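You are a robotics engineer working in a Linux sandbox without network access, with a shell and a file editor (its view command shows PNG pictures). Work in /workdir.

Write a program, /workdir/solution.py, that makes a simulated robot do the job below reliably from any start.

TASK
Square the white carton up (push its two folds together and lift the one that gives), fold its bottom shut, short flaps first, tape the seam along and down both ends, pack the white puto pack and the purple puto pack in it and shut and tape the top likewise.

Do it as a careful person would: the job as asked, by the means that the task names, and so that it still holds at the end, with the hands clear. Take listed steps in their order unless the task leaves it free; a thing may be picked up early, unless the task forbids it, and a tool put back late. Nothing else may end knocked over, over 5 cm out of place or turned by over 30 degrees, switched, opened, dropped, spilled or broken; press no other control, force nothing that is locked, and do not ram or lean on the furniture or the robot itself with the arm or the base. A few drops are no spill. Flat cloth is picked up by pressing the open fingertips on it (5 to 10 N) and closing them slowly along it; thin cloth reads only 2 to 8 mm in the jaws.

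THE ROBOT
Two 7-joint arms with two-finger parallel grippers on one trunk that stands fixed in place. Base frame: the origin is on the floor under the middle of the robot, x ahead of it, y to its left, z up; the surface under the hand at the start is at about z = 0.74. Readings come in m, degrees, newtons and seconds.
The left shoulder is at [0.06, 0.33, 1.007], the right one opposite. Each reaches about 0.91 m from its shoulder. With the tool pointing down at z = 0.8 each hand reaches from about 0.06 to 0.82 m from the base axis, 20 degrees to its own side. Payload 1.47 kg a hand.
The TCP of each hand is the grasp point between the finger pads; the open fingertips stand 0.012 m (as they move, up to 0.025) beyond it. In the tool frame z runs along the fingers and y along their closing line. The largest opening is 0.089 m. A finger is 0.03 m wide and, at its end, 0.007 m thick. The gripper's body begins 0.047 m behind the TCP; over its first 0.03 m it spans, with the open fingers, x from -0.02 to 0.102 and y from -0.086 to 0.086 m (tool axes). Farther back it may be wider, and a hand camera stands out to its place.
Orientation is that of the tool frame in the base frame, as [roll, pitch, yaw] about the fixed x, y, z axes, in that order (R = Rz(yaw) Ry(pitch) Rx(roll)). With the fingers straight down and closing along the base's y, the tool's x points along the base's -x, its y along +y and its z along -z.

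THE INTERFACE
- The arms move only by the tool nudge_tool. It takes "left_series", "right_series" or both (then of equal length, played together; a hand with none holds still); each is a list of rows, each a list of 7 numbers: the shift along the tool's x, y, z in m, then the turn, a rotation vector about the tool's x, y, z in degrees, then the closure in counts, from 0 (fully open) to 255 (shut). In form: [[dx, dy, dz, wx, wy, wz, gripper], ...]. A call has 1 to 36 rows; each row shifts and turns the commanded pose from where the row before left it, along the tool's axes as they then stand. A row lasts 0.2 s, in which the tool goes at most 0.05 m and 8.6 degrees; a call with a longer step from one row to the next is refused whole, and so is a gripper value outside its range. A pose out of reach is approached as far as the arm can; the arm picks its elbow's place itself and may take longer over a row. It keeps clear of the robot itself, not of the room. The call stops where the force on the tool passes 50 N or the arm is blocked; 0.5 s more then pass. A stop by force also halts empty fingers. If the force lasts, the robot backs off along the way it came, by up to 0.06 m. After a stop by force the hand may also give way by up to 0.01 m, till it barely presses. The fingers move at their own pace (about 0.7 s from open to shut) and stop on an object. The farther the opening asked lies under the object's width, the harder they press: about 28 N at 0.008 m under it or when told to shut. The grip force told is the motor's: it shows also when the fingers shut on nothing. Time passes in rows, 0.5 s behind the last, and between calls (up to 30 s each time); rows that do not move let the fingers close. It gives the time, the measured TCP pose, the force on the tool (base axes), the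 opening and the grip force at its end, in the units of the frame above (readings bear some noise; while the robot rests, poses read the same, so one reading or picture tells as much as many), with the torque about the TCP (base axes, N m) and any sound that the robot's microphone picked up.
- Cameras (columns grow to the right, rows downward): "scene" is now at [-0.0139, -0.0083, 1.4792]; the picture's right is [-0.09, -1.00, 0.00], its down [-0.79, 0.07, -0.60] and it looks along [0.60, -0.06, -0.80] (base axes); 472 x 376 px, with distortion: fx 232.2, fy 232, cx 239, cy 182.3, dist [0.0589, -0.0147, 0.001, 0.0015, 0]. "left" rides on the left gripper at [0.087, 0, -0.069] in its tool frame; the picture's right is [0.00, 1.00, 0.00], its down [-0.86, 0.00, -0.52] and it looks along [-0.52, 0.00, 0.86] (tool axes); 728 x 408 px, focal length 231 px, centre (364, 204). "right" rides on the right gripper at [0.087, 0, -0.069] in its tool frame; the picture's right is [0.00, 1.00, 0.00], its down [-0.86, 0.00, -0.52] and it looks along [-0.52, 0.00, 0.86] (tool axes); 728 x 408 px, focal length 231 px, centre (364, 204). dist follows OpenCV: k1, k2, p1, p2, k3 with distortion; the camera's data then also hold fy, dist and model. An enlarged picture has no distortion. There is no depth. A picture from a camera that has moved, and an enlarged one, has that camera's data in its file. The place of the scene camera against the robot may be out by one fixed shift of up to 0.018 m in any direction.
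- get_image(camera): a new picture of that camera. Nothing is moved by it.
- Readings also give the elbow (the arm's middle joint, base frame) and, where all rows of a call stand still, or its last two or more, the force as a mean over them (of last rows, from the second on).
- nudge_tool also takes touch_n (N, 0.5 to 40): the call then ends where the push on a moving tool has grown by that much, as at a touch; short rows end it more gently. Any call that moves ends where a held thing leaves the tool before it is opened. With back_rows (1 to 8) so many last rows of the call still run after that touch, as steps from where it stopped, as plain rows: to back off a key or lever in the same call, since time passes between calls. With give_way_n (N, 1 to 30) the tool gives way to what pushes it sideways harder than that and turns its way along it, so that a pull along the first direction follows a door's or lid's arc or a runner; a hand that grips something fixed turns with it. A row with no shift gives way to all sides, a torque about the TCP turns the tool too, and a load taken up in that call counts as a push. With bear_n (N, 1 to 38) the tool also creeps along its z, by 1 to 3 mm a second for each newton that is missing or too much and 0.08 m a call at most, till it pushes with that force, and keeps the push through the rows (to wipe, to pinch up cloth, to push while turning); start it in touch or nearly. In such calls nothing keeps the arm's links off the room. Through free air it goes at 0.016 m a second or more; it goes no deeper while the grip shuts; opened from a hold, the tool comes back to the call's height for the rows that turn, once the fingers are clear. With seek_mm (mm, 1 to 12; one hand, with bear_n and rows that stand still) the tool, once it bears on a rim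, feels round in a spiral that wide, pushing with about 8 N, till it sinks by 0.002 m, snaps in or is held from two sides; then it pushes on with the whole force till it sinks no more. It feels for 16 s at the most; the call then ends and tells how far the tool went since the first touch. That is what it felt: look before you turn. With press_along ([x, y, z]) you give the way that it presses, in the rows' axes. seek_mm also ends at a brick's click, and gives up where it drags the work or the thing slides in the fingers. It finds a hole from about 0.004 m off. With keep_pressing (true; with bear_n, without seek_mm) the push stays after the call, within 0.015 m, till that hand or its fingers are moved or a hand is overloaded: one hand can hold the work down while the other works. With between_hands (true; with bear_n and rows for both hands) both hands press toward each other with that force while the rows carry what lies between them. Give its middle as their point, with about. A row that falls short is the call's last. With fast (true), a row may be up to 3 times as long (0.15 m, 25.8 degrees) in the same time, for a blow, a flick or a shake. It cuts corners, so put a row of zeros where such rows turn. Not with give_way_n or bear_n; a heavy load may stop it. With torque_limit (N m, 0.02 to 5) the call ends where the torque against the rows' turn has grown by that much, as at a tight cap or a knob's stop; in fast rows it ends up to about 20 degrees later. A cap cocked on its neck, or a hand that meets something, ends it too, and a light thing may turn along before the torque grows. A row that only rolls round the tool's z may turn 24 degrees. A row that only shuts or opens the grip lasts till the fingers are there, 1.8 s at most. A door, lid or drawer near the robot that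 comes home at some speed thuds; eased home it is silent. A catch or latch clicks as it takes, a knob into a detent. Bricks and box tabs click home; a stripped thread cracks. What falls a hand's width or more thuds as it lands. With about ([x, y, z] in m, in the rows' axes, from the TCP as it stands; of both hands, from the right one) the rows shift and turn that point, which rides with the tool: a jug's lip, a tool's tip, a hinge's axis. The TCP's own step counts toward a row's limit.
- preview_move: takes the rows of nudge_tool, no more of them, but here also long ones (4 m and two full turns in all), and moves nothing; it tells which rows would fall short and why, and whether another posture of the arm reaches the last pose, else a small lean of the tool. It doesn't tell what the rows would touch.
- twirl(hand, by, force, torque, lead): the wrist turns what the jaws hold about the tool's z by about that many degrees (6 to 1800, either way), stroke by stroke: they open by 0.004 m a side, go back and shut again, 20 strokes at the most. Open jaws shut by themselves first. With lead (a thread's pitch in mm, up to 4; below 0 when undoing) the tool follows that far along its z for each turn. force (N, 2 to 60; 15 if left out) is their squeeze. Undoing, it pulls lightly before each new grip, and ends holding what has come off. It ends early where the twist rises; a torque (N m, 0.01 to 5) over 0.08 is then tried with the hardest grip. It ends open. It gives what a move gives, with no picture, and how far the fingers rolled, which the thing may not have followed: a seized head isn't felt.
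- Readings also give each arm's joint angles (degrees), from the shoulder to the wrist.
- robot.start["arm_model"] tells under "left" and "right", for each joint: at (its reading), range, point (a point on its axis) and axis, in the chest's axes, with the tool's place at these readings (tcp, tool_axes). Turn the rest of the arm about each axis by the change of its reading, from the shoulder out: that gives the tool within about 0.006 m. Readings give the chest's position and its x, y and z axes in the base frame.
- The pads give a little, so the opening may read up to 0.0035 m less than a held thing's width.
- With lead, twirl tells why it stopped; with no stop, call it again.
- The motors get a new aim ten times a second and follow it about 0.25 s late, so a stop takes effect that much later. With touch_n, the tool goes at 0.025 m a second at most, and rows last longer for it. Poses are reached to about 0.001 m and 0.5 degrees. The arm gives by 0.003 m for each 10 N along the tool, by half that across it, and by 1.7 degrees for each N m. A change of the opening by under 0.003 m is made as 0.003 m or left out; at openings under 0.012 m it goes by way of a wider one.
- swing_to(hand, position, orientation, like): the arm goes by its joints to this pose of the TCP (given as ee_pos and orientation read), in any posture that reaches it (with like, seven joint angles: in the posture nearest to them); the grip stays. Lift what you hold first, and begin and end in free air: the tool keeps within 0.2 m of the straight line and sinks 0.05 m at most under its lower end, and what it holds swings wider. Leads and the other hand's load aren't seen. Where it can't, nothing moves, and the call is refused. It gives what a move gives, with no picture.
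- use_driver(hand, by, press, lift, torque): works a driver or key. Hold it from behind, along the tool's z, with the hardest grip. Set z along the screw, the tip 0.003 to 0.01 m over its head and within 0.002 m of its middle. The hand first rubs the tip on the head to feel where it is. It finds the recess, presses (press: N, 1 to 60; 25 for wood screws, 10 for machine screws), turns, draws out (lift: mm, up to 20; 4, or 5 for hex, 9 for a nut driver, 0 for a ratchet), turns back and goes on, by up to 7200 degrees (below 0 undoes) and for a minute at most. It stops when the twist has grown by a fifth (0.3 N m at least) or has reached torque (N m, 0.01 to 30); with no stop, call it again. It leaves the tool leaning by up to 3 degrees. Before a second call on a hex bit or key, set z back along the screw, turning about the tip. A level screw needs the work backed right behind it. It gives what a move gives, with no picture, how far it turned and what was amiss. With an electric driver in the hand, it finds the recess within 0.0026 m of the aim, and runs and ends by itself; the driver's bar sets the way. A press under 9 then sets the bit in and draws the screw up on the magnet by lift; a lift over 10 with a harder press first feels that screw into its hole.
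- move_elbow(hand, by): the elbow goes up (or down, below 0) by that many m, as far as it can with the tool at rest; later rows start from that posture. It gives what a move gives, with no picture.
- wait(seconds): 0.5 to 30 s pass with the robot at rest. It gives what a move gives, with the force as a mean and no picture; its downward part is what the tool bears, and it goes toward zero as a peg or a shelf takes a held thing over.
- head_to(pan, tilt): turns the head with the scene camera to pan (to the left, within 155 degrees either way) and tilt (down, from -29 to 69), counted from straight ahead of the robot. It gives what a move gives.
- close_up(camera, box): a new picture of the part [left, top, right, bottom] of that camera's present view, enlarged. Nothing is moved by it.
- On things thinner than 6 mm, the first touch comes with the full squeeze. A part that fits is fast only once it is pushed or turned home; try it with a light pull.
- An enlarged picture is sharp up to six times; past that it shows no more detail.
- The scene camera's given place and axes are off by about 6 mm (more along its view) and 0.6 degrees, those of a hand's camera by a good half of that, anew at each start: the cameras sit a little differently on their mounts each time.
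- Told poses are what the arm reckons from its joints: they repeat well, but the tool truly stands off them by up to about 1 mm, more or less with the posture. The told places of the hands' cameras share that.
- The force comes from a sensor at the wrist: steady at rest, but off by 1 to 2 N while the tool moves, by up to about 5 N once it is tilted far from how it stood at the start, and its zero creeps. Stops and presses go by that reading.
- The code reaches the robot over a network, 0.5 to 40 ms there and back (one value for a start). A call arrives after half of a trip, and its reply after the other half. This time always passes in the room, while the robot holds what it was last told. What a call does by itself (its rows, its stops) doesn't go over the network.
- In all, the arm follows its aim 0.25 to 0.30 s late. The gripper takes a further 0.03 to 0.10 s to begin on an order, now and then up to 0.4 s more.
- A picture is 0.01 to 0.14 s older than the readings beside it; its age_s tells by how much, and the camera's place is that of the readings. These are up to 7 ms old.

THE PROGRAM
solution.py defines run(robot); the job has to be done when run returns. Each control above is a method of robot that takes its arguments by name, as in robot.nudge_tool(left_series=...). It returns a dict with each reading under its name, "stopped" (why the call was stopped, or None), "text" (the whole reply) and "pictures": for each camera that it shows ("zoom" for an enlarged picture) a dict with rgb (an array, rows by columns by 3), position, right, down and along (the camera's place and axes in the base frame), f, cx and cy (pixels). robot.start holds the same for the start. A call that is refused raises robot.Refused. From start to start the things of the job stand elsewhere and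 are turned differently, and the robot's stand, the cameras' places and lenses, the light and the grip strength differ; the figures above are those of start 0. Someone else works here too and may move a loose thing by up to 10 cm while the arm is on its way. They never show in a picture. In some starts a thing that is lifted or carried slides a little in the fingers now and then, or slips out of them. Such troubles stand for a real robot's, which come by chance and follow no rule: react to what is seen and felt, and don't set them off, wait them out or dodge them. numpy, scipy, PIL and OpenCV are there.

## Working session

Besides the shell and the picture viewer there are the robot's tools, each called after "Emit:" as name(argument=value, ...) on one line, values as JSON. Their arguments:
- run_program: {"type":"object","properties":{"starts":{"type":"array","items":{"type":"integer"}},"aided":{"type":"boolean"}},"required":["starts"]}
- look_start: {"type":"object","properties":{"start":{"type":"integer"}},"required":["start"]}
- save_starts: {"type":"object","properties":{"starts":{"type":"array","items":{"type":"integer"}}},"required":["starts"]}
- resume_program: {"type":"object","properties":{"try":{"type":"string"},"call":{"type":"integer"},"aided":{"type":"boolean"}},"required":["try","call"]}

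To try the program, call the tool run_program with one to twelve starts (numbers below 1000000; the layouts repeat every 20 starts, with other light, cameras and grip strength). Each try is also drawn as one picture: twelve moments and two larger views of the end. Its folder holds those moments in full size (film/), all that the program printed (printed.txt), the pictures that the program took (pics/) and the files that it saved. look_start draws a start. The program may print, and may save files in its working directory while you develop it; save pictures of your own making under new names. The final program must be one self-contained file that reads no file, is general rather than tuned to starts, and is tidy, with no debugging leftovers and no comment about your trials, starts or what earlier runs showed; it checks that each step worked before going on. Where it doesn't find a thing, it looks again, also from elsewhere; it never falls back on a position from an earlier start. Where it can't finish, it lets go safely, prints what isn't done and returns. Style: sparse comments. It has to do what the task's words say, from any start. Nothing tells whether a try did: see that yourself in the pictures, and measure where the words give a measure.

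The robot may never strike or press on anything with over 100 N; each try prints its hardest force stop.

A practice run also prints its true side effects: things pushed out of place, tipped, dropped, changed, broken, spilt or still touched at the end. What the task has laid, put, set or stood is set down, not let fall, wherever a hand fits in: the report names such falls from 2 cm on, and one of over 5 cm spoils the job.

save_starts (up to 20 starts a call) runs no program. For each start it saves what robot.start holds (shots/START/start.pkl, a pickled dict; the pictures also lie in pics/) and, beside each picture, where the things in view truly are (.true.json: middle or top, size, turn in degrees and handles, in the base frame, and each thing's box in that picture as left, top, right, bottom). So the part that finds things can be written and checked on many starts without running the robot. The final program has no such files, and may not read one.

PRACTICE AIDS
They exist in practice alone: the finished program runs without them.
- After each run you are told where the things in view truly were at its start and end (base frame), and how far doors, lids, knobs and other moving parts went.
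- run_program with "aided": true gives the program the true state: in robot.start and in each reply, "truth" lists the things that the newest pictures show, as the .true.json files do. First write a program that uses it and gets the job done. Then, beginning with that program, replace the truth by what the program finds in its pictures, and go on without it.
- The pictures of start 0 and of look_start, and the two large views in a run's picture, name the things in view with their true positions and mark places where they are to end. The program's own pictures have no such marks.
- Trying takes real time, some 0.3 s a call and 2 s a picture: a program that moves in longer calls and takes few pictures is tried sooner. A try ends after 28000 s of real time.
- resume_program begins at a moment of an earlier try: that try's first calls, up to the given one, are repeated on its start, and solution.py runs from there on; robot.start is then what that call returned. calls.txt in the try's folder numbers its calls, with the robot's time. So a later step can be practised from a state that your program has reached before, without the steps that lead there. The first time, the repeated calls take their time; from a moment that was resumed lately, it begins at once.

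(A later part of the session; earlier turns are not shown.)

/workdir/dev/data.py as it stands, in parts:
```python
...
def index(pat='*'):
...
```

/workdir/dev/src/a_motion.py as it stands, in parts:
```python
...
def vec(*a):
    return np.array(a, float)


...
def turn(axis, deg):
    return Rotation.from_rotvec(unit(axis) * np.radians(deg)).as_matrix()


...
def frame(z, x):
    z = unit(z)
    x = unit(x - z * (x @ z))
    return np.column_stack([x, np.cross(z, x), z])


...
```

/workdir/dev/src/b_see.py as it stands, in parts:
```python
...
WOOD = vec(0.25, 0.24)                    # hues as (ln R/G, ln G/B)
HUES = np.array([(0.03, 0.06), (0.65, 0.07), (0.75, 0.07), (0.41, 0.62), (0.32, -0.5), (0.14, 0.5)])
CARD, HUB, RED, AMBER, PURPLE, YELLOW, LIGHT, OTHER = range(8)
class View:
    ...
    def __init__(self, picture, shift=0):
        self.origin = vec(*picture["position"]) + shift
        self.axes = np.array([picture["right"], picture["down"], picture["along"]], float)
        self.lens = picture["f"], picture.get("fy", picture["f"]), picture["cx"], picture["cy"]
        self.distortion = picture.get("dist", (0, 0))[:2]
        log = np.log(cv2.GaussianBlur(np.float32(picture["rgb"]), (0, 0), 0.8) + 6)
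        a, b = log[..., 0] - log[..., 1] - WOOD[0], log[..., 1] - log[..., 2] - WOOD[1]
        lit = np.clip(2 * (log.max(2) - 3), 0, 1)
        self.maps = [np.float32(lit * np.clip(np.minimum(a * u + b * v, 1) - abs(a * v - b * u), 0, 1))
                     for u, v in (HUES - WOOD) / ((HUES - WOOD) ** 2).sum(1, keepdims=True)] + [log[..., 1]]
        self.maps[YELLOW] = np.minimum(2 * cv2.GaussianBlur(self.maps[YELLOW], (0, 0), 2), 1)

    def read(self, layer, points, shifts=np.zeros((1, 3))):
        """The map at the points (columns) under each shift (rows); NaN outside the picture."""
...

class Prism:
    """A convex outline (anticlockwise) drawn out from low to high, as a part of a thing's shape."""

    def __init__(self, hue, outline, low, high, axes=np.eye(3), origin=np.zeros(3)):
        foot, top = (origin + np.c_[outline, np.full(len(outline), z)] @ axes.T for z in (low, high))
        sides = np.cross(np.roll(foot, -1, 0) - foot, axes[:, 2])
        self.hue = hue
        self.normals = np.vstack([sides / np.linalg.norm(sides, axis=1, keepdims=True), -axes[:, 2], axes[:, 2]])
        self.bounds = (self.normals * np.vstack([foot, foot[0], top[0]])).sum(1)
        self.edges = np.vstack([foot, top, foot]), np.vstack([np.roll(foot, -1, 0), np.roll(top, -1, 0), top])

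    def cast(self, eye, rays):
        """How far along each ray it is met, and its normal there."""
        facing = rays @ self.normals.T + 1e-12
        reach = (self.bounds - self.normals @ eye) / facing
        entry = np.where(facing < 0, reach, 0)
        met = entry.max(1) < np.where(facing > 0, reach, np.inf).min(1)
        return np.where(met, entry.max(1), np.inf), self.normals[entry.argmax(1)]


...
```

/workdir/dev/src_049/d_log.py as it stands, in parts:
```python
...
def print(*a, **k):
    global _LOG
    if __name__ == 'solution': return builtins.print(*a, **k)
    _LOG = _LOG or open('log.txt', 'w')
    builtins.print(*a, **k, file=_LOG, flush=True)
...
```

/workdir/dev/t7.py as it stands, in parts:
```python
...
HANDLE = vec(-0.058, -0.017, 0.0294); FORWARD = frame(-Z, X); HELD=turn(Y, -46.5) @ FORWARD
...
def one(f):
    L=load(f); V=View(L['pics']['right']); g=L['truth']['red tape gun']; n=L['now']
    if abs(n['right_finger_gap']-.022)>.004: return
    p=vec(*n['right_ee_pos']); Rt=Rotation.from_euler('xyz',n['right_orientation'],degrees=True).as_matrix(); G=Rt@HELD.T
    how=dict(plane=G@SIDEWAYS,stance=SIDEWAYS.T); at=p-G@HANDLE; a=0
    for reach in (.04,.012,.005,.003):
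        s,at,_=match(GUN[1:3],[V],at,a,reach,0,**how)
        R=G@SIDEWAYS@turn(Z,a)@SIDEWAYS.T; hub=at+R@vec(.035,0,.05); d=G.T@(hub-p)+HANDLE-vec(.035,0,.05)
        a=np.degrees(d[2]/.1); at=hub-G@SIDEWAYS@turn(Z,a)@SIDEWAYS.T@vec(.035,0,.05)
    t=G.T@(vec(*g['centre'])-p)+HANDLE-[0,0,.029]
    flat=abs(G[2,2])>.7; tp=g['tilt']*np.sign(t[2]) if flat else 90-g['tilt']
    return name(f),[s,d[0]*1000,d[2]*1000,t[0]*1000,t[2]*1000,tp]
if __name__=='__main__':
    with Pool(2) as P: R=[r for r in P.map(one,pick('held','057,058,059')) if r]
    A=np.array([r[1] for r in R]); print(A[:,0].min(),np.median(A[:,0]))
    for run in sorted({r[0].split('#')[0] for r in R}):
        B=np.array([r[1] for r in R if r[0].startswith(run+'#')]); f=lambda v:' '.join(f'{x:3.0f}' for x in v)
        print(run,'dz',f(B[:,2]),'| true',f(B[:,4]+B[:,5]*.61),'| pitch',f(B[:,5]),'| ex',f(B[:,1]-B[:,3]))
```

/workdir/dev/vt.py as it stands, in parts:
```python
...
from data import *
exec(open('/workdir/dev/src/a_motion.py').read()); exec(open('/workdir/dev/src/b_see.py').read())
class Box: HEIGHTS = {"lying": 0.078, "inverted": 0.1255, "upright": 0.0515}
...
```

View /workdir/dev/m.png

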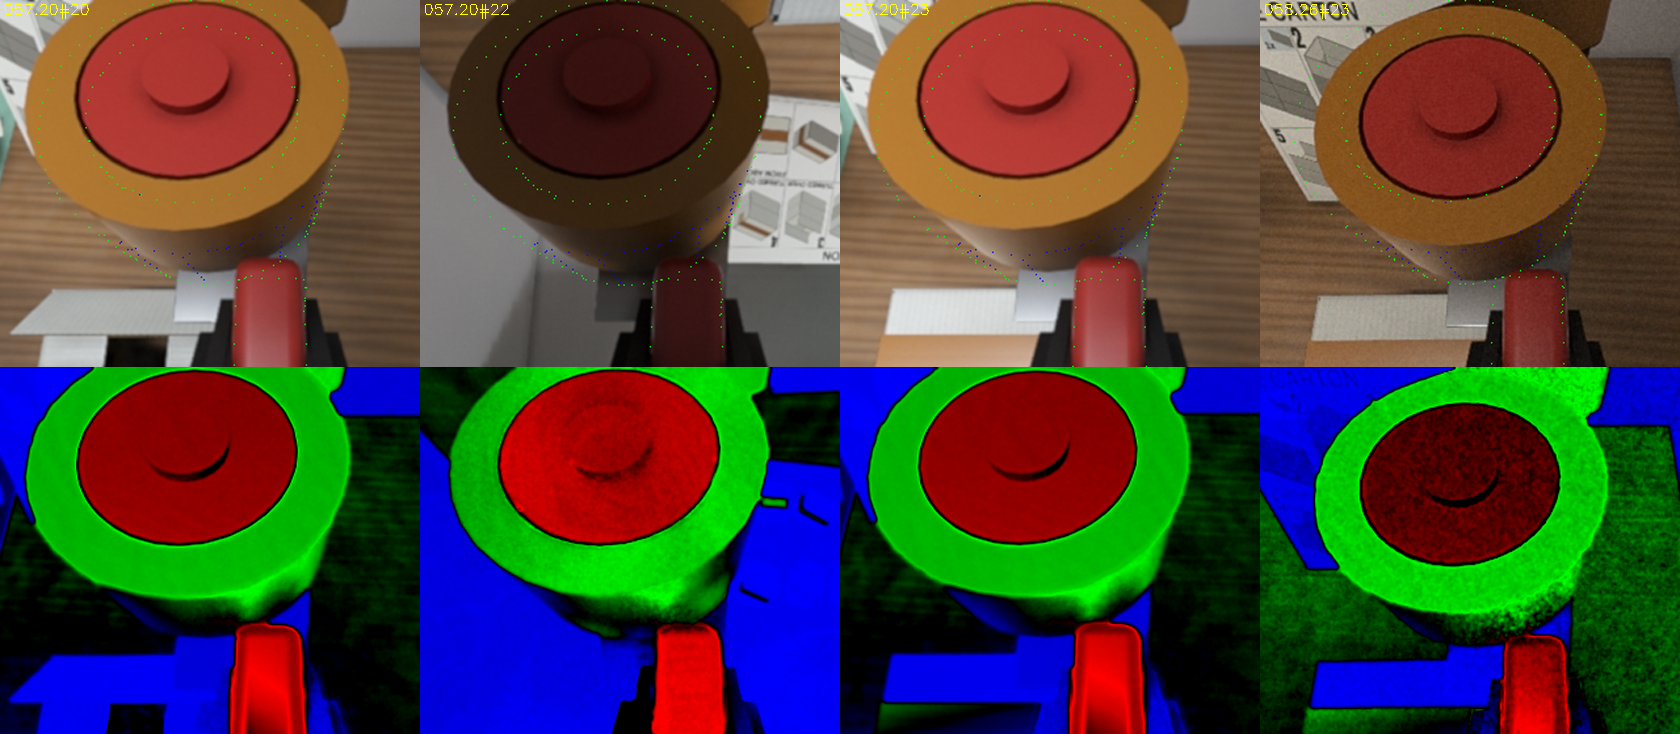

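```bash
cd /workdir/dev && python3 - <<'E'
s=open('src/b_see.py').read()
s=s.replace("(0.65, 0.07), (0.75, 0.07)","(0.75, 0.09), (0.75, 0.09)")
s=s.replace('''        self.maps[YELLOW] =''','''        self.reddish = a - b > 0.2
        self.maps[YELLOW] =''')
s=s.replace('''

class Prism:''','''
    def hub(self, normal):
        """The middle of the gun's red hub if it faces that way, and by how much it is then out of round."""
        outlines = cv2.findContours(np.uint8(self.reddish), cv2.RETR_EXTERNAL, cv2.CHAIN_APPROX_NONE)[0]
        rim = max(outlines, key=lambda o: cv2.contourArea(o) ** 2 / len(o) ** 2, default=np.zeros((0, 1, 2)))[:, 0]
        rim = rim[rim[:, 1] > 1]
        if len(rim) < 150:
            return None, np.inf
        rays = np.c_[(rim - self.lens[2:]) / self.lens[:2], np.ones(len(rim))] @ self.axes
        plane = frame(normal, self.axes[0])
        flat = (rays / -(rays @ normal)[:, None]) @ plane[:, :2]
        middle = np.linalg.lstsq(np.c_[2 * flat, np.ones(len(flat))], (flat ** 2).sum(1), rcond=None)[0][:2]
        radii = np.linalg.norm(flat - middle, axis=1)
        return self.origin + 0.038 / radii.mean() * plane @ vec(*middle, -1), radii.std() / radii.mean()


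class Prism:''')
open('src/b_see.py','w').write(s)
s=open('t7.py').read()
a=s.index("    how=dict"); b=s.index("    t=G.T")
s=s[:a]+'''    a=min(np.arange(-30,30,.5),key=lambda a:V.hub(G@turn(Y,-a)@Z)[1]); hub,s=V.hub(G@turn(Y,-a)@Z)
    R=G@turn(Y,-a); c=hub-R@vec(.035,.011,.051-.029); d=G.T@(c-p)+HANDLE-[0,0,.029]
'''+s[b:]
s=s.replace("[s,d[0]*1000,d[2]*1000,t[0]*1000,t[2]*1000,tp]","[s,*(d-t)*1000,a,tp]").replace("print(A[:,0].min(),np.median(A[:,0]))","print(A[:,0].max(),np.median(A[:,0]),A[:,1:4].mean(0),A[:,1:4].std(0))")
s=s[:s.index("        print(run,")]+"        print(run,'pitch',' '.join(f'{x:4.1f}' for x in B[:,4]),'| true',f(B[:,5]),'| e',B[:,1:4].mean(0).round(1),B[:,1:4].std(0).round(1))\n"
open('t7.py','w').write(s)
E
python3 t7.py
```

```text
0.010614659712993704 0.005555654344091154 [ 4.155 -0.323 -1.461] [2.874 2.049 4.205]
057.20 pitch -1.0 -0.5 -1.0 -0.5  0.0 -0.5 | true   1  -1   1   1  -1   1 | e [ 5.9 -0.3  3.1] [0.3 0.5 0.5]
057.23 pitch -1.0 -1.0 | true   1  -1 | e [ 5.5  2.8 -1. ] [0.2 0.  0.5]
057.34 pitch -1.0 -1.0 | true   1  -1 | e [ 6.3 -0.9 -1.7] [0.2 0.6 0.4]
058.22 pitch  5.5 -0.5 -1.0  0.0  0.0 -0.5 | true   5  -1   2   0  -1   1 | e [10.4  1.1 -8.9] [0.3 0.3 0.8]
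058.26 pitch  6.0  2.0 -1.0  6.5  1.5 -0.5 | true   6   2   2   6   1   1 | e [ 1.3 -2.5 -6.5] [0.5 0.5 0.8]
058.29 pitch -16.0 -15.0 -17.0 -4.5 -4.5 -4.5 | true -15 -15 -17  -4  -5  -5 | e [ 6.7 -1.  -1.8] [0.5 0.6 1.7]
058.31 pitch -0.5 -0.5 -1.0 -1.0 -1.0 -0.5 | true   1  -1   1   1  -1   1 | e [4.9 1.8 1.8] [0.7 0.9 0.4]
058.32 pitch  0.0  1.0 -0.5  0.0  0.0 -0.5 | true   0   1   1   0  -1   1 | e [0. 1. 2.] [0.8 0.4 0.3]
058.34 pitch -1.0 -1.0 -0.5 -0.5 -0.5 -1.5 | true   1  -1   1   1  -1   2 | e [ 6.4 -1.  -1.8] [0.5 0.8 0.6]
059.21 pitch  3.5 -1.5 -1.0 -1.0 -0.5 -1.0 | true   3  -2   1   1  -1   2 | e [ 0.1 -3.4  4.7] [0.5 0.8 1.3]
059.24 pitch  0.0  0.0 -1.0 -0.5 -0.5 -0.5 | true   0   0   1   1  -1   2 | e [ 1.4  1.5 -5. ] [0.3 0.4 0.9]
059.25 pitch  6.5  6.0 | true   6   6 | e [ 7.6 -0.4  2.3] [1.  0.4 1.2]
059.27 pitch -1.0 -1.0 -2.5 | true   1  -1  -3 | e [ 4.6  2.8 -5.1] [0.6 0.4 0. ]
059.28 pitch  6.0  1.0  0.0  5.0  0.0  0.0 | true   6   1   1   5   0   0 | e [ 1.6 -3.   4.5] [0.7 0.4 0.3]
059.33 pitch  6.0  4.5  2.5 | true   5   4   2 | e [ 4.3 -2.2 -1.9] [0.2 0.9 0.9]
059.36 pitch -0.5 -0.5 -0.5 -0.5 -0.5  0.0 | true   0  -1   1   0  -1   1 | e [ 4.3  1.2 -5.4] [0.3 1.1 0.7]
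059.37 pitch  0.0  0.5  0.0  2.5 -0.5 -0.5 | true   1  -1   1   2  -1   2 | e [ 3.1  0.8 -0.3] [0.2 0.3 0.6]
059.38 pitch  6.0  4.0  2.0 | true   6   4   2 | e [ 4.7 -4.4 -5.9] [0.4 0.7 0.8]
059.39 pitch  0.0  0.0 | true   1  -1 | e [ 7.1  1.1 -4.7] [0.1 0.  0.1]
```

```bash
cd /workdir && cat dev/build.sh && ls dev dev/src && wc -l dev/src/*
```

```text
#!/bin/bash
# build.sh eyes-part : solution.py for practice = motion + eyes + job + log + dev/exp.py
cd /workdir; cat dev/src/a_motion.py dev/src/${1:-b_truth}.py dev/src/c_job.py dev/src/d_log.py dev/exp.py > solution.py; python3 -m py_compile solution.py
dev:
br.py
build.sh
cam.py
crop.py
data.py
ev.sh
exp.py
exp_whole.py
fake.py
g.py
g2.py
gunview.py
idx.pkl
ik.py
ik10.py
ik11.py
ik2.py
ik3.py
ik4.py
ik5.py
ik6.py
ik7.py
ik8.py
ik9.py
kin.py
l2.sh
l3.sh
last.sh
lay.py
lg.py
lib0.py
lib1.py
log.sh
looks.py
m.png
m1.png
mont.py
o0.742.png
o0.785.png
ov.py
src
src_049
stats.py
t1.py
t2.pkl
t2.py
t3.py
t4.py
t5.py
t6.py
t7.py
t8.py
tab.py
tail.py
top.py
vt.py

dev/src:
a_motion.py
b_see.py
b_truth.py
c_job.py
d_log.py
  269 dev/src/a_motion.py
  185 dev/src/b_see.py
   74 dev/src/b_truth.py
  487 dev/src/c_job.py
   45 dev/src/d_log.py
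 1060 total
```

```bash
cd /workdir && cat dev/src/a_motion.py dev/src/b_truth.py dev/src/d_log.py; cat dev/exp_whole.py
```

```text
import itertools

import cv2
import numpy as np
from scipy import ndimage
from scipy.spatial.transform import Rotation

X, Y, Z = np.eye(3)
HANDS = ("left", "right")
SIDE = {"left": 1, "right": -1}
TABLE = 0.74
OPENING = 0.0887
ELBOW_BOUND = -0.54           # the right elbow stays left of this, off the wall
TIP = 0.0245                  # shut fingertips beyond the TCP


class Trouble(Exception):
    """A step did not come out as it should."""


def vec(*a):
    return np.array(a, float)


def unit(a):
    return a / np.linalg.norm(a)


def cos(deg):
    return np.cos(np.radians(deg))


def sin(deg):
    return np.sin(np.radians(deg))


def turn(axis, deg):
    return Rotation.from_rotvec(unit(axis) * np.radians(deg)).as_matrix()


def heading(deg):
    return vec(cos(deg), sin(deg), 0)


def wrap(deg, period=360):
    return (deg + period / 2) % period - period / 2


def frame(z, x):
    z = unit(z)
    x = unit(x - z * (x @ z))
    return np.column_stack([x, np.cross(z, x), z])


def rotvec(R):
    return Rotation.from_matrix(R).as_rotvec()


def closure(gap):
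    return int(round(255 * (1 - gap / OPENING)))


class Arm:
    """Kinematics of one arm, to choose postures that last through a move."""

    def __init__(self, model, chest):
        self.zero = np.radians(model["at"])
        self.limits = np.radians(model["range"])
        self.points = np.array(model["point"]) + chest
        self.axes = np.array([unit(np.array(a, float)) for a in model["axis"]])
        self.tcp = np.array(model["tcp"]) + chest
        self.tool = np.array(model["tool_axes"]).T

    def chain(self, q):
        turns = Rotation.from_rotvec(self.axes * (q - self.zero)[:, None]).as_matrix()
        R, t, points, axes = np.eye(3), np.zeros(3), [], []
        for r, point, axis in zip(turns, self.points, self.axes):
            points.append(R @ point + t)
            axes.append(R @ axis)
            t, R = t + R @ (point - r @ point), R @ r
        return R @ self.tcp + t, R @ self.tool, np.array(points), np.array(axes)

    def step(self, q, p, R, elbow=Z):
        at, tool, points, axes = self.chain(q)
        J = np.vstack([np.cross(axes, at - points).T, 0.3 * axes.T])
        miss = np.r_[p - at, 0.3 * rotvec(R @ tool.T)]
        size = np.linalg.norm(miss)
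        dq = J.T @ np.linalg.solve(J @ J.T + 1e-4 * np.eye(6), miss * min(1, 0.1 / (size + 1e-9)))
        idle = np.linalg.svd(J)[2][-1]
        rise = idle[:3] @ np.cross(axes[:3], points[3] - points[:3]) @ elbow
        return dq, size, idle * np.clip(3 * rise, -0.1, 0.1)

    def solve(self, q, p, R, elbow):
        """A posture near q for the pose, with the elbow drawn that way."""
        for i in range(50):
            dq, miss, drift = self.step(q, p, R, elbow)
            q = np.clip(q + dq + drift * (i < 42), *self.limits.T)
        return q if miss < 0.002 else None

    def room(self, q):
        """Degrees to the nearest joint limit; less with a straight wrist or the elbow near wall or mast."""
        limit = np.degrees(np.minimum(q - self.limits[:, 0], self.limits[:, 1] - q)).min()
        x, y, _ = self.chain(q)[2][3]
        return min(limit, 8 + abs(np.degrees(q[5])), 500 * (y - ELBOW_BOUND), 500 * (np.hypot(x + 0.08, y) - 0.1))

    def follow(self, q, poses):
        """The posture after these poses, and the least room on the way."""
        p0, R0 = self.chain(q)[:2]
        margin = 90.0
        for p, R, *_ in poses:
            w = rotvec(R @ R0.T)
            n = 1 + int(max(np.linalg.norm(p - p0) / 0.04, np.linalg.norm(w) / 0.15))
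            for s in np.arange(1, n + 1) / n:
                for _ in range(3):
                    dq, miss, _ = self.step(q, p0 + s * (p - p0), Rotation.from_rotvec(s * w).as_matrix() @ R0)
                    q = q + dq
                margin = min(margin, self.room(q) if miss < 0.003 else -90)
            if margin < 0:
                break
            p0, R0 = p, R
        return q, margin


class Hands:
    """Moves the tools through poses (position, axes[, closure]) of the base frame."""

    def __init__(self, robot):
        self.robot, self.now = robot, robot.start
        chest = vec(*robot.start["chest position"])
        self.arms = {h: Arm(robot.start["arm_model"][h], chest) for h in HANDS}
        self.aim = {h: self.pose(h) for h in HANDS}
        self.grip = {h: max(0, closure(self.gap(h))) for h in HANDS}
        self.zero = {h: vec(*self.now[h + "_wrist_force"]) for h in HANDS}
        self.load = dict.fromkeys(HANDS)

    def pose(self, h):
        R = Rotation.from_euler("xyz", self.now[h + "_orientation"], degrees=True).as_matrix()
        return vec(*self.now[h + "_ee_pos"]), R

    def force(self, h):
        return vec(*self.now[h + "_wrist_force"]) - self.zero[h]

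    def tare(self, *hands):
        for h in hands:
            self.zero[h] = vec(*self.now[h + "_wrist_force"])

    def heard(self, sound):
        return any(line.startswith("heard") and sound in line for line in self.now["text"].splitlines())

    def gap(self, h):
        return self.now[h + "_finger_gap"]

    def joints(self, h):
        return np.radians(self.now[h + "_joint angles"])

    def wait(self, seconds):
        self.now = self.robot.wait(seconds=seconds)

    def rows(self, paths, step, twist):
        rows, at = {h: [] for h in paths}, dict(self.aim)
        for stage in zip(*paths.values()):
            legs, n = {}, 1
            for h, (p, R, *grip) in zip(paths, stage):
                self.grip[h] = grip[0] if grip else self.grip[h]
                p0, R0 = at[h]
                legs[h], at[h] = (R0, p - p0, rotvec(R0.T @ R)), (p, R)
                n = max(n, np.linalg.norm(p - p0) / step, np.degrees(np.linalg.norm(legs[h][2])) / twist)
            n = int(np.ceil(n - 1e-6))
            for h, (R0, shift, w) in legs.items():
                for i in range(n):
                    R = R0 @ Rotation.from_rotvec(w * i / n).as_matrix()
                    rows[h].append([*(R.T @ shift / n).tolist(), *np.degrees(w / n).tolist(), self.grip[h]])
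        return rows, at

    def move(self, paths, step=0.03, twist=7.0, touch=None):
        """Plays the hands' paths together. Returns whether a touch of that force ended them."""
        rows, end = self.rows(paths, step, twist)
        began = {h: (self.aim[h][0], np.linalg.norm(self.force(h))) for h in paths}
        count = len(next(iter(rows.values())))
        size = -(-count // -(-count // 36))
        for i in range(0, count, size):
            series = {h + "_series": r[i:i + size] for h, r in rows.items()}
            self.now = self.robot.nudge_tool(**series, **({"touch_n": touch} if touch else {}))
            stopped, short = self.now["stopped"], "out of reach" in self.now["text"]
            if stopped or short:
                break
        self.aim = {**end, **{h: self.pose(h) for h in paths if stopped or short}}
        if stopped and touch and "as much as was asked" in stopped:
            return True
        if stopped and "left the tool" in stopped:
            if not any(self.load[h] for h in paths):
                return self.move(paths, step, twist, touch)
            self.load.update(dict.fromkeys(paths))
        if stopped or short:
            raise Trouble(stopped or "an arm fell short of its aim")
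        for h, (start, load) in began.items():
            if max(load, np.linalg.norm(self.force(h))) < 3:
                self.trim(h, end[h][0] - start)
        return False

    def trim(self, h, way):
        """Rows are relative, so a miss after a long free move shows how the aim is really turned."""
        (p, R), at = self.aim[h], self.pose(h)[0]
        if np.linalg.norm(way) > 0.06 and np.linalg.norm(at - p) > 0.0012:
            self.aim[h] = at, Rotation.from_rotvec(np.cross(way, at - p) / (way @ way + 0.02)).as_matrix() @ R

    def go(self, h, *path, **how):
        return self.move({h: path}, **how)

    def shift(self, shifts, **how):
        return self.move({h: [(self.aim[h][0] + d, self.aim[h][1])] for h, d in shifts.items()}, **how)

    def bear(self, h, way, force, give):
        """Presses on until the tool pushes that way with the force; it gives by about so many mm per N."""
        for _ in range(10):
            lack = force + self.force(h) @ way
            if lack < 1.5:
                return
            self.shift({h: way * min(lack * give / 1000, 0.004)}, step=0.003)
        raise Trouble(f"the {h} hand finds nothing to bear on")

    def close(self, h, grip):
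        self.go(h, (*self.aim[h], grip))

    def swing(self, h, p, R, q):
        angles = Rotation.from_matrix(R).as_euler("xyz", degrees=True)
        try:
            self.now = self.robot.swing_to(hand=h, position=p.tolist(), orientation=angles.tolist(),
                                           like=np.degrees(q).tolist())
        except self.robot.Refused as why:
            raise Trouble(f"the {h} arm can't swing there: {why}")
        if self.now["stopped"] or np.linalg.norm(self.pose(h)[0] - p) > 0.01:
            self.aim[h] = self.pose(h)
            raise Trouble(self.now["stopped"] or f"the {h} arm's swing fell short")
        self.aim[h] = (p, R)
        rise = self.arms[h].chain(q)[2][3, 2] - self.now[h + "_elbow"][2]
        if abs(rise) > 0.025:
            self.now = self.robot.move_elbow(hand=h, by=rise)

    def posture(self, h, path):
        """A posture at the path's start, elbow high, from which the arm can follow all of it."""
        arm, best = self.arms[h], (0, None)
        for aside, roll in itertools.product((0, 20, -20, 40, -40), (0, -110, 110)):
            q = arm.solve(np.radians([0, 0, 0, 110, 0, 70, roll]), *path[0][:2], cos(aside) * Z + sin(aside) * Y)
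            margin = -90 if q is None else arm.follow(q, path)[1]
            if margin > best[0] + 2:
                best = (margin, q)
            if best[0] > 18:
                break
        if best[1] is None:
            raise Trouble(f"out of the {h} arm's reach")
        return best

    def travel(self, paths):
        """Goes through free air to the start of each path: straight if the posture stays good."""
        straight = {}
        for h, path in paths.items():
            arm, (margin, q) = self.arms[h], self.posture(h, path)
            reached, room = arm.follow(self.joints(h), path[:1])
            room = min(room, arm.follow(reached, path)[1])
            drop = arm.chain(q)[2][3, 2] - arm.chain(reached)[2][3, 2]
            if room < min(15, margin - 3) or drop > 0.02:
                self.swing(h, *path[0][:2], q)
            p, R, *grip = path[0]
            if not (np.allclose(p, self.aim[h][0]) and np.allclose(R, self.aim[h][1]) and grip in ([], [self.grip[h]])):
                straight[h] = path[:1]
        if straight:
            self.move(straight, step=0.04, twist=8.0)
        self.tare(*paths)


class Box:
    HEIGHTS = {"lying": 0.078, "inverted": 0.1255, "upright": 0.0515}

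    def __init__(self, centre, yaw, stance):
        self.centre, self.yaw, self.stance = vec(centre[0], centre[1], TABLE), yaw, stance
        self.far, self.left = heading(yaw), heading(yaw + 90)
        self.height = self.HEIGHTS[stance]
        self.top = self.centre + (self.height + 0.05) * Z
        self.face = self.top + 0.0015 * Z


class Eyes:
    def __init__(s, robot, hands):
        s.robot, s.hands, s.T, s.fresh = robot, hands, {}, set()
        s.take(robot.start); s.n = 0
    def take(s, r):
        for t in r.get('truth') or []:
            s.T[t['name']] = t; s.fresh.add(t['name'])
    def shots(s, cams, label, prior=None):
        import pickle
        s.fresh = set(); pics = {}
        for c in cams:
            r = s.robot.get_image(camera=c); s.take(r); p = dict(r['pictures'][c])
            p['rgb'] = cv2.imencode('.png', np.asarray(p['rgb']))[1]; pics[c] = p
        if isinstance(prior, Box): prior = (prior.centre, prior.yaw, prior.stance)
        s.n += 1
        pickle.dump(dict(label=label, where=_where(), prior=prior, pics=pics, truth=dict(s.T), fresh=s.fresh,
                         now={k: v for k, v in s.hands.now.items() if k.startswith(('left_', 'right_', 'time'))}), open(f'look{s.n:03d}.pkl', 'wb'))
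    def state(s):
        ab = lambda n: ''.join(w[0] for w in n.split()[2:4])
        c = s.T.get('white carton', {})
        print('     T', ' '.join(f"{ab(n)}={t['now']:.0f}" for n, t in sorted(s.T.items(), key=lambda a: ab(a[0])[::-1])
              if 'now' in t and n in s.fresh and abs(t['now']) > 1.5 and ab(n) != 'bw'), *((c.get('centre'), c.get('yaw'), c.get('tilt')) if 'white carton' in s.fresh else ()))
    def peek(s):
        if PEEK:
            s.fresh = set(); s.take(s.robot.close_up(camera='scene', box=[150, 90, 350, 250])); s.state()
    def P(s, n): return vec(*s.T['white carton ' + n]['centre'])
    def thing(s, n):
        t = s.T[n]; print('     ', n, t['centre'], t['yaw'], t.get('tilt'), '' if n in s.fresh else 'STALE'); return vec(*t['centre'][:2], TABLE), t['yaw']
    def _flat(s):
        a, b = s.P('left wall'), s.P('back wall'); u = unit((b - a) * [1, 1, 0])
        c = a + 0.111 * u; c[2] = TABLE
        return c, np.degrees(np.arctan2(u[1], u[0]))
    def survey(s):
        s.shots(['scene', 'left', 'right'], 'survey')
        return s._flat(), {n: s.thing(n + ' puto pack') for n in PACKS}, s.thing('red tape gun')
    def flat(s, old):
        s.shots(['scene', 'left', 'right'], 'flat', old); f = s._flat()
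        print('     flat', *f, 'wanted', *old)
        return f
    def pack(s, n, old):
        s.shots(['left'], 'pack ' + n, old); return s.thing(n + ' puto pack')
    def gun(s, old):
        s.shots(['right'], 'gun', old); return s.thing('red tape gun')
    def gun_in_hand(s):
        s.shots(['right'], 'held'); t = s.T['red tape gun']
        p, R = s.hands.pose('right'); G = R @ HELD.T
        print('     held', (G.T @ (vec(*t['centre']) - p) + HANDLE).round(4), t['yaw'], t.get('tilt'))
    def carton(s, old, label='carton'):
        s.shots(['left', 'right', 'scene'], label, old); s.state()
        a, b = s.P('left wall'), s.P('right wall')
        if not {'white carton left wall', 'white carton right wall'} <= s.fresh:
            print('STALE')
            if label == 'moved': return old
        d = a - b
        if d[1] < 0: d = -d
        yaw = np.degrees(np.arctan2(d[1], d[0])) - 90
        if old.stance != 'lying' and 'white carton' in s.fresh: yaw = wrap(s.T['white carton']['yaw'] + 90, 180)
        print('     box', ((a + b) / 2).round(4), round(yaw, 1))
        return Box((a + b) / 2, yaw, old.stance)
    def moved(s, old):
        return np.linalg.norm(s.carton(old, 'moved').centre - old.centre) > 0.012


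import inspect
np.set_printoptions(precision=3, suppress=True, linewidth=200)
PEEK = False
import builtins, traceback
_LOG = None
def print(*a, **k):
    global _LOG
    if __name__ == 'solution': return builtins.print(*a, **k)
    _LOG = _LOG or open('log.txt', 'w')
    builtins.print(*a, **k, file=_LOG, flush=True)
def guarded(fn):
    def run(robot):
        try: fn(robot)
        except Exception as e:
            print(traceback.format_exc()); builtins.print('FAILED', repr(e)[:200], [f'{f.name}:{f.lineno}' for f in traceback.extract_tb(e.__traceback__)][-5:])
    return run
def _where():
    f = [x for x in inspect.stack(0) if x.frame.f_locals.get('self').__class__.__name__ == 'Job']
    return f"{f[0].function}:{f[0].lineno}" if f else ''
def _logged(fn):
    def w(self, *a, **k):
        hs = [a[0]] if isinstance(a[0], str) else list(a[0])
        try:
            return fn(self, *a, **k)
        finally:
            n = self.now; o = f"{n['time']:.0f} {_where()} {'SW' if fn.__name__ == 'swing' else ''}"
            for h in hs:
                p = self.pose(h)[0]; e = (p - self.aim[h][0]) * 1000
                o += f" {h[0]}{p} F{self.force(h)}" + (f" e{e.round(0)}" if np.linalg.norm(e) > 2 else '')
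                if fn.__name__ == 'swing' or k.get('step') == 0.04: o += f" q{np.degrees(self.joints(h)).round(0)}"
            extra = [l for l in n.get('text', '').split('\n') if not l.startswith(('time', 'left_', 'right_', 'chest', 'head', 'stopped', 'truth')) and 'joints allow' not in l and l.strip()]
            if extra: o += ' !! ' + ' | '.join(extra)[:400]
            print(' '.join(o.replace('. ', ' ').replace('.]', ']').replace('[ ', '[').split()), (n['stopped'] or '').replace('the force on the tool changed by as much as was asked', 'touch').replace('stopped in ', '').split(';')[0][:90], n.get('sound') or '')
    return w
Hands.move = _logged(Hands.move); Hands.swing = _logged(Hands.swing)
_init = Hands.__init__
def _hands(self, robot):
    if 'arm_model' not in robot.start: robot.start['arm_model'] = ARM_MODEL
    _init(self, robot)
    for h in HANDS:
        if self.now[h + '_grip_force'] > 5: self.grip[h] = 255 if self.gap(h) < 0.04 else 125
Hands.__init__ = _hands
ARM_MODEL = {"left": {"at": [40.29, -7.44, -11.89, 121.38, -1.65, 65.94, -150.81], "range": [[-175.0, 175.0], [-116.0, 118.0], [-175.0, 175.0], [-3.0, 181.0], [-175.0, 175.0], [-95.0, 178.0], [-175.0, 175.0]], "point": [[0.06, 0.33, 0.0], [0.06, 0.33, 0.0], [0.031, 0.3545, 0.2905], [0.0769, 0.3299, 0.2972], [0.3786, 0.164, 0.2281], [0.3786, 0.164, 0.2281], [0.4449, 0.1269, 0.1311]], "axis": [[0.0, 0.0, -1.0], [0.6466, 0.7628, 0.0], [0.0988, -0.0838, -0.9916], [0.477, 0.8785, -0.0267], [-0.7971, 0.4452, 0.4081], [0.4874, 0.8732, -0.0004], [0.0006, 0.0001, 1.0]], "slides": [False, False, False, False, False, False, False], "tcp": [0.4448, 0.1269, -0.0187], "tool_axes": [[-1.0, -0.0004, 0.0006], [-0.0004, 1.0, -0.0001], [-0.0006, -0.0001, -1.0]]}, "right": {"at": [81.35, -31.15, -48.09, 121.83, -23.01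, 80.95, -138.48], "range": [[-175.0, 175.0], [-116.0, 118.0], [-175.0, 175.0], [-3.0, 181.0], [-175.0, 175.0], [-95.0, 178.0], [-175.0, 175.0]], "point": [[0.06, -0.33, 0.0], [0.06, -0.33, 0.0], [0.0372, -0.4798, 0.2508], [0.0804, -0.456, 0.2689], [0.362, -0.2469, 0.2853], [0.362, -0.2469, 0.2853], [0.4189, -0.1966, 0.1883]], "axis": [[0.0, 0.0, 1.0], [-0.9886, 0.1504, 0.0], [-0.0778, -0.5114, 0.8558], [-0.5646, 0.7301, 0.3849], [0.7391, 0.6548, -0.1578], [-0.6633, 0.7484, -0.0012], [0.0004, -0.0012, -1.0]], "slides": [False, False, False, False, False, False, False], "tcp": [0.419, -0.1968, 0.0385], "tool_axes": [[-1.0, -0.0004, -0.0004], [-0.0004, 1.0, -0.0012], [0.0004, -0.0012, -1.0]]}}


@guarded
def run(robot):
    Job(robot).whole()
```

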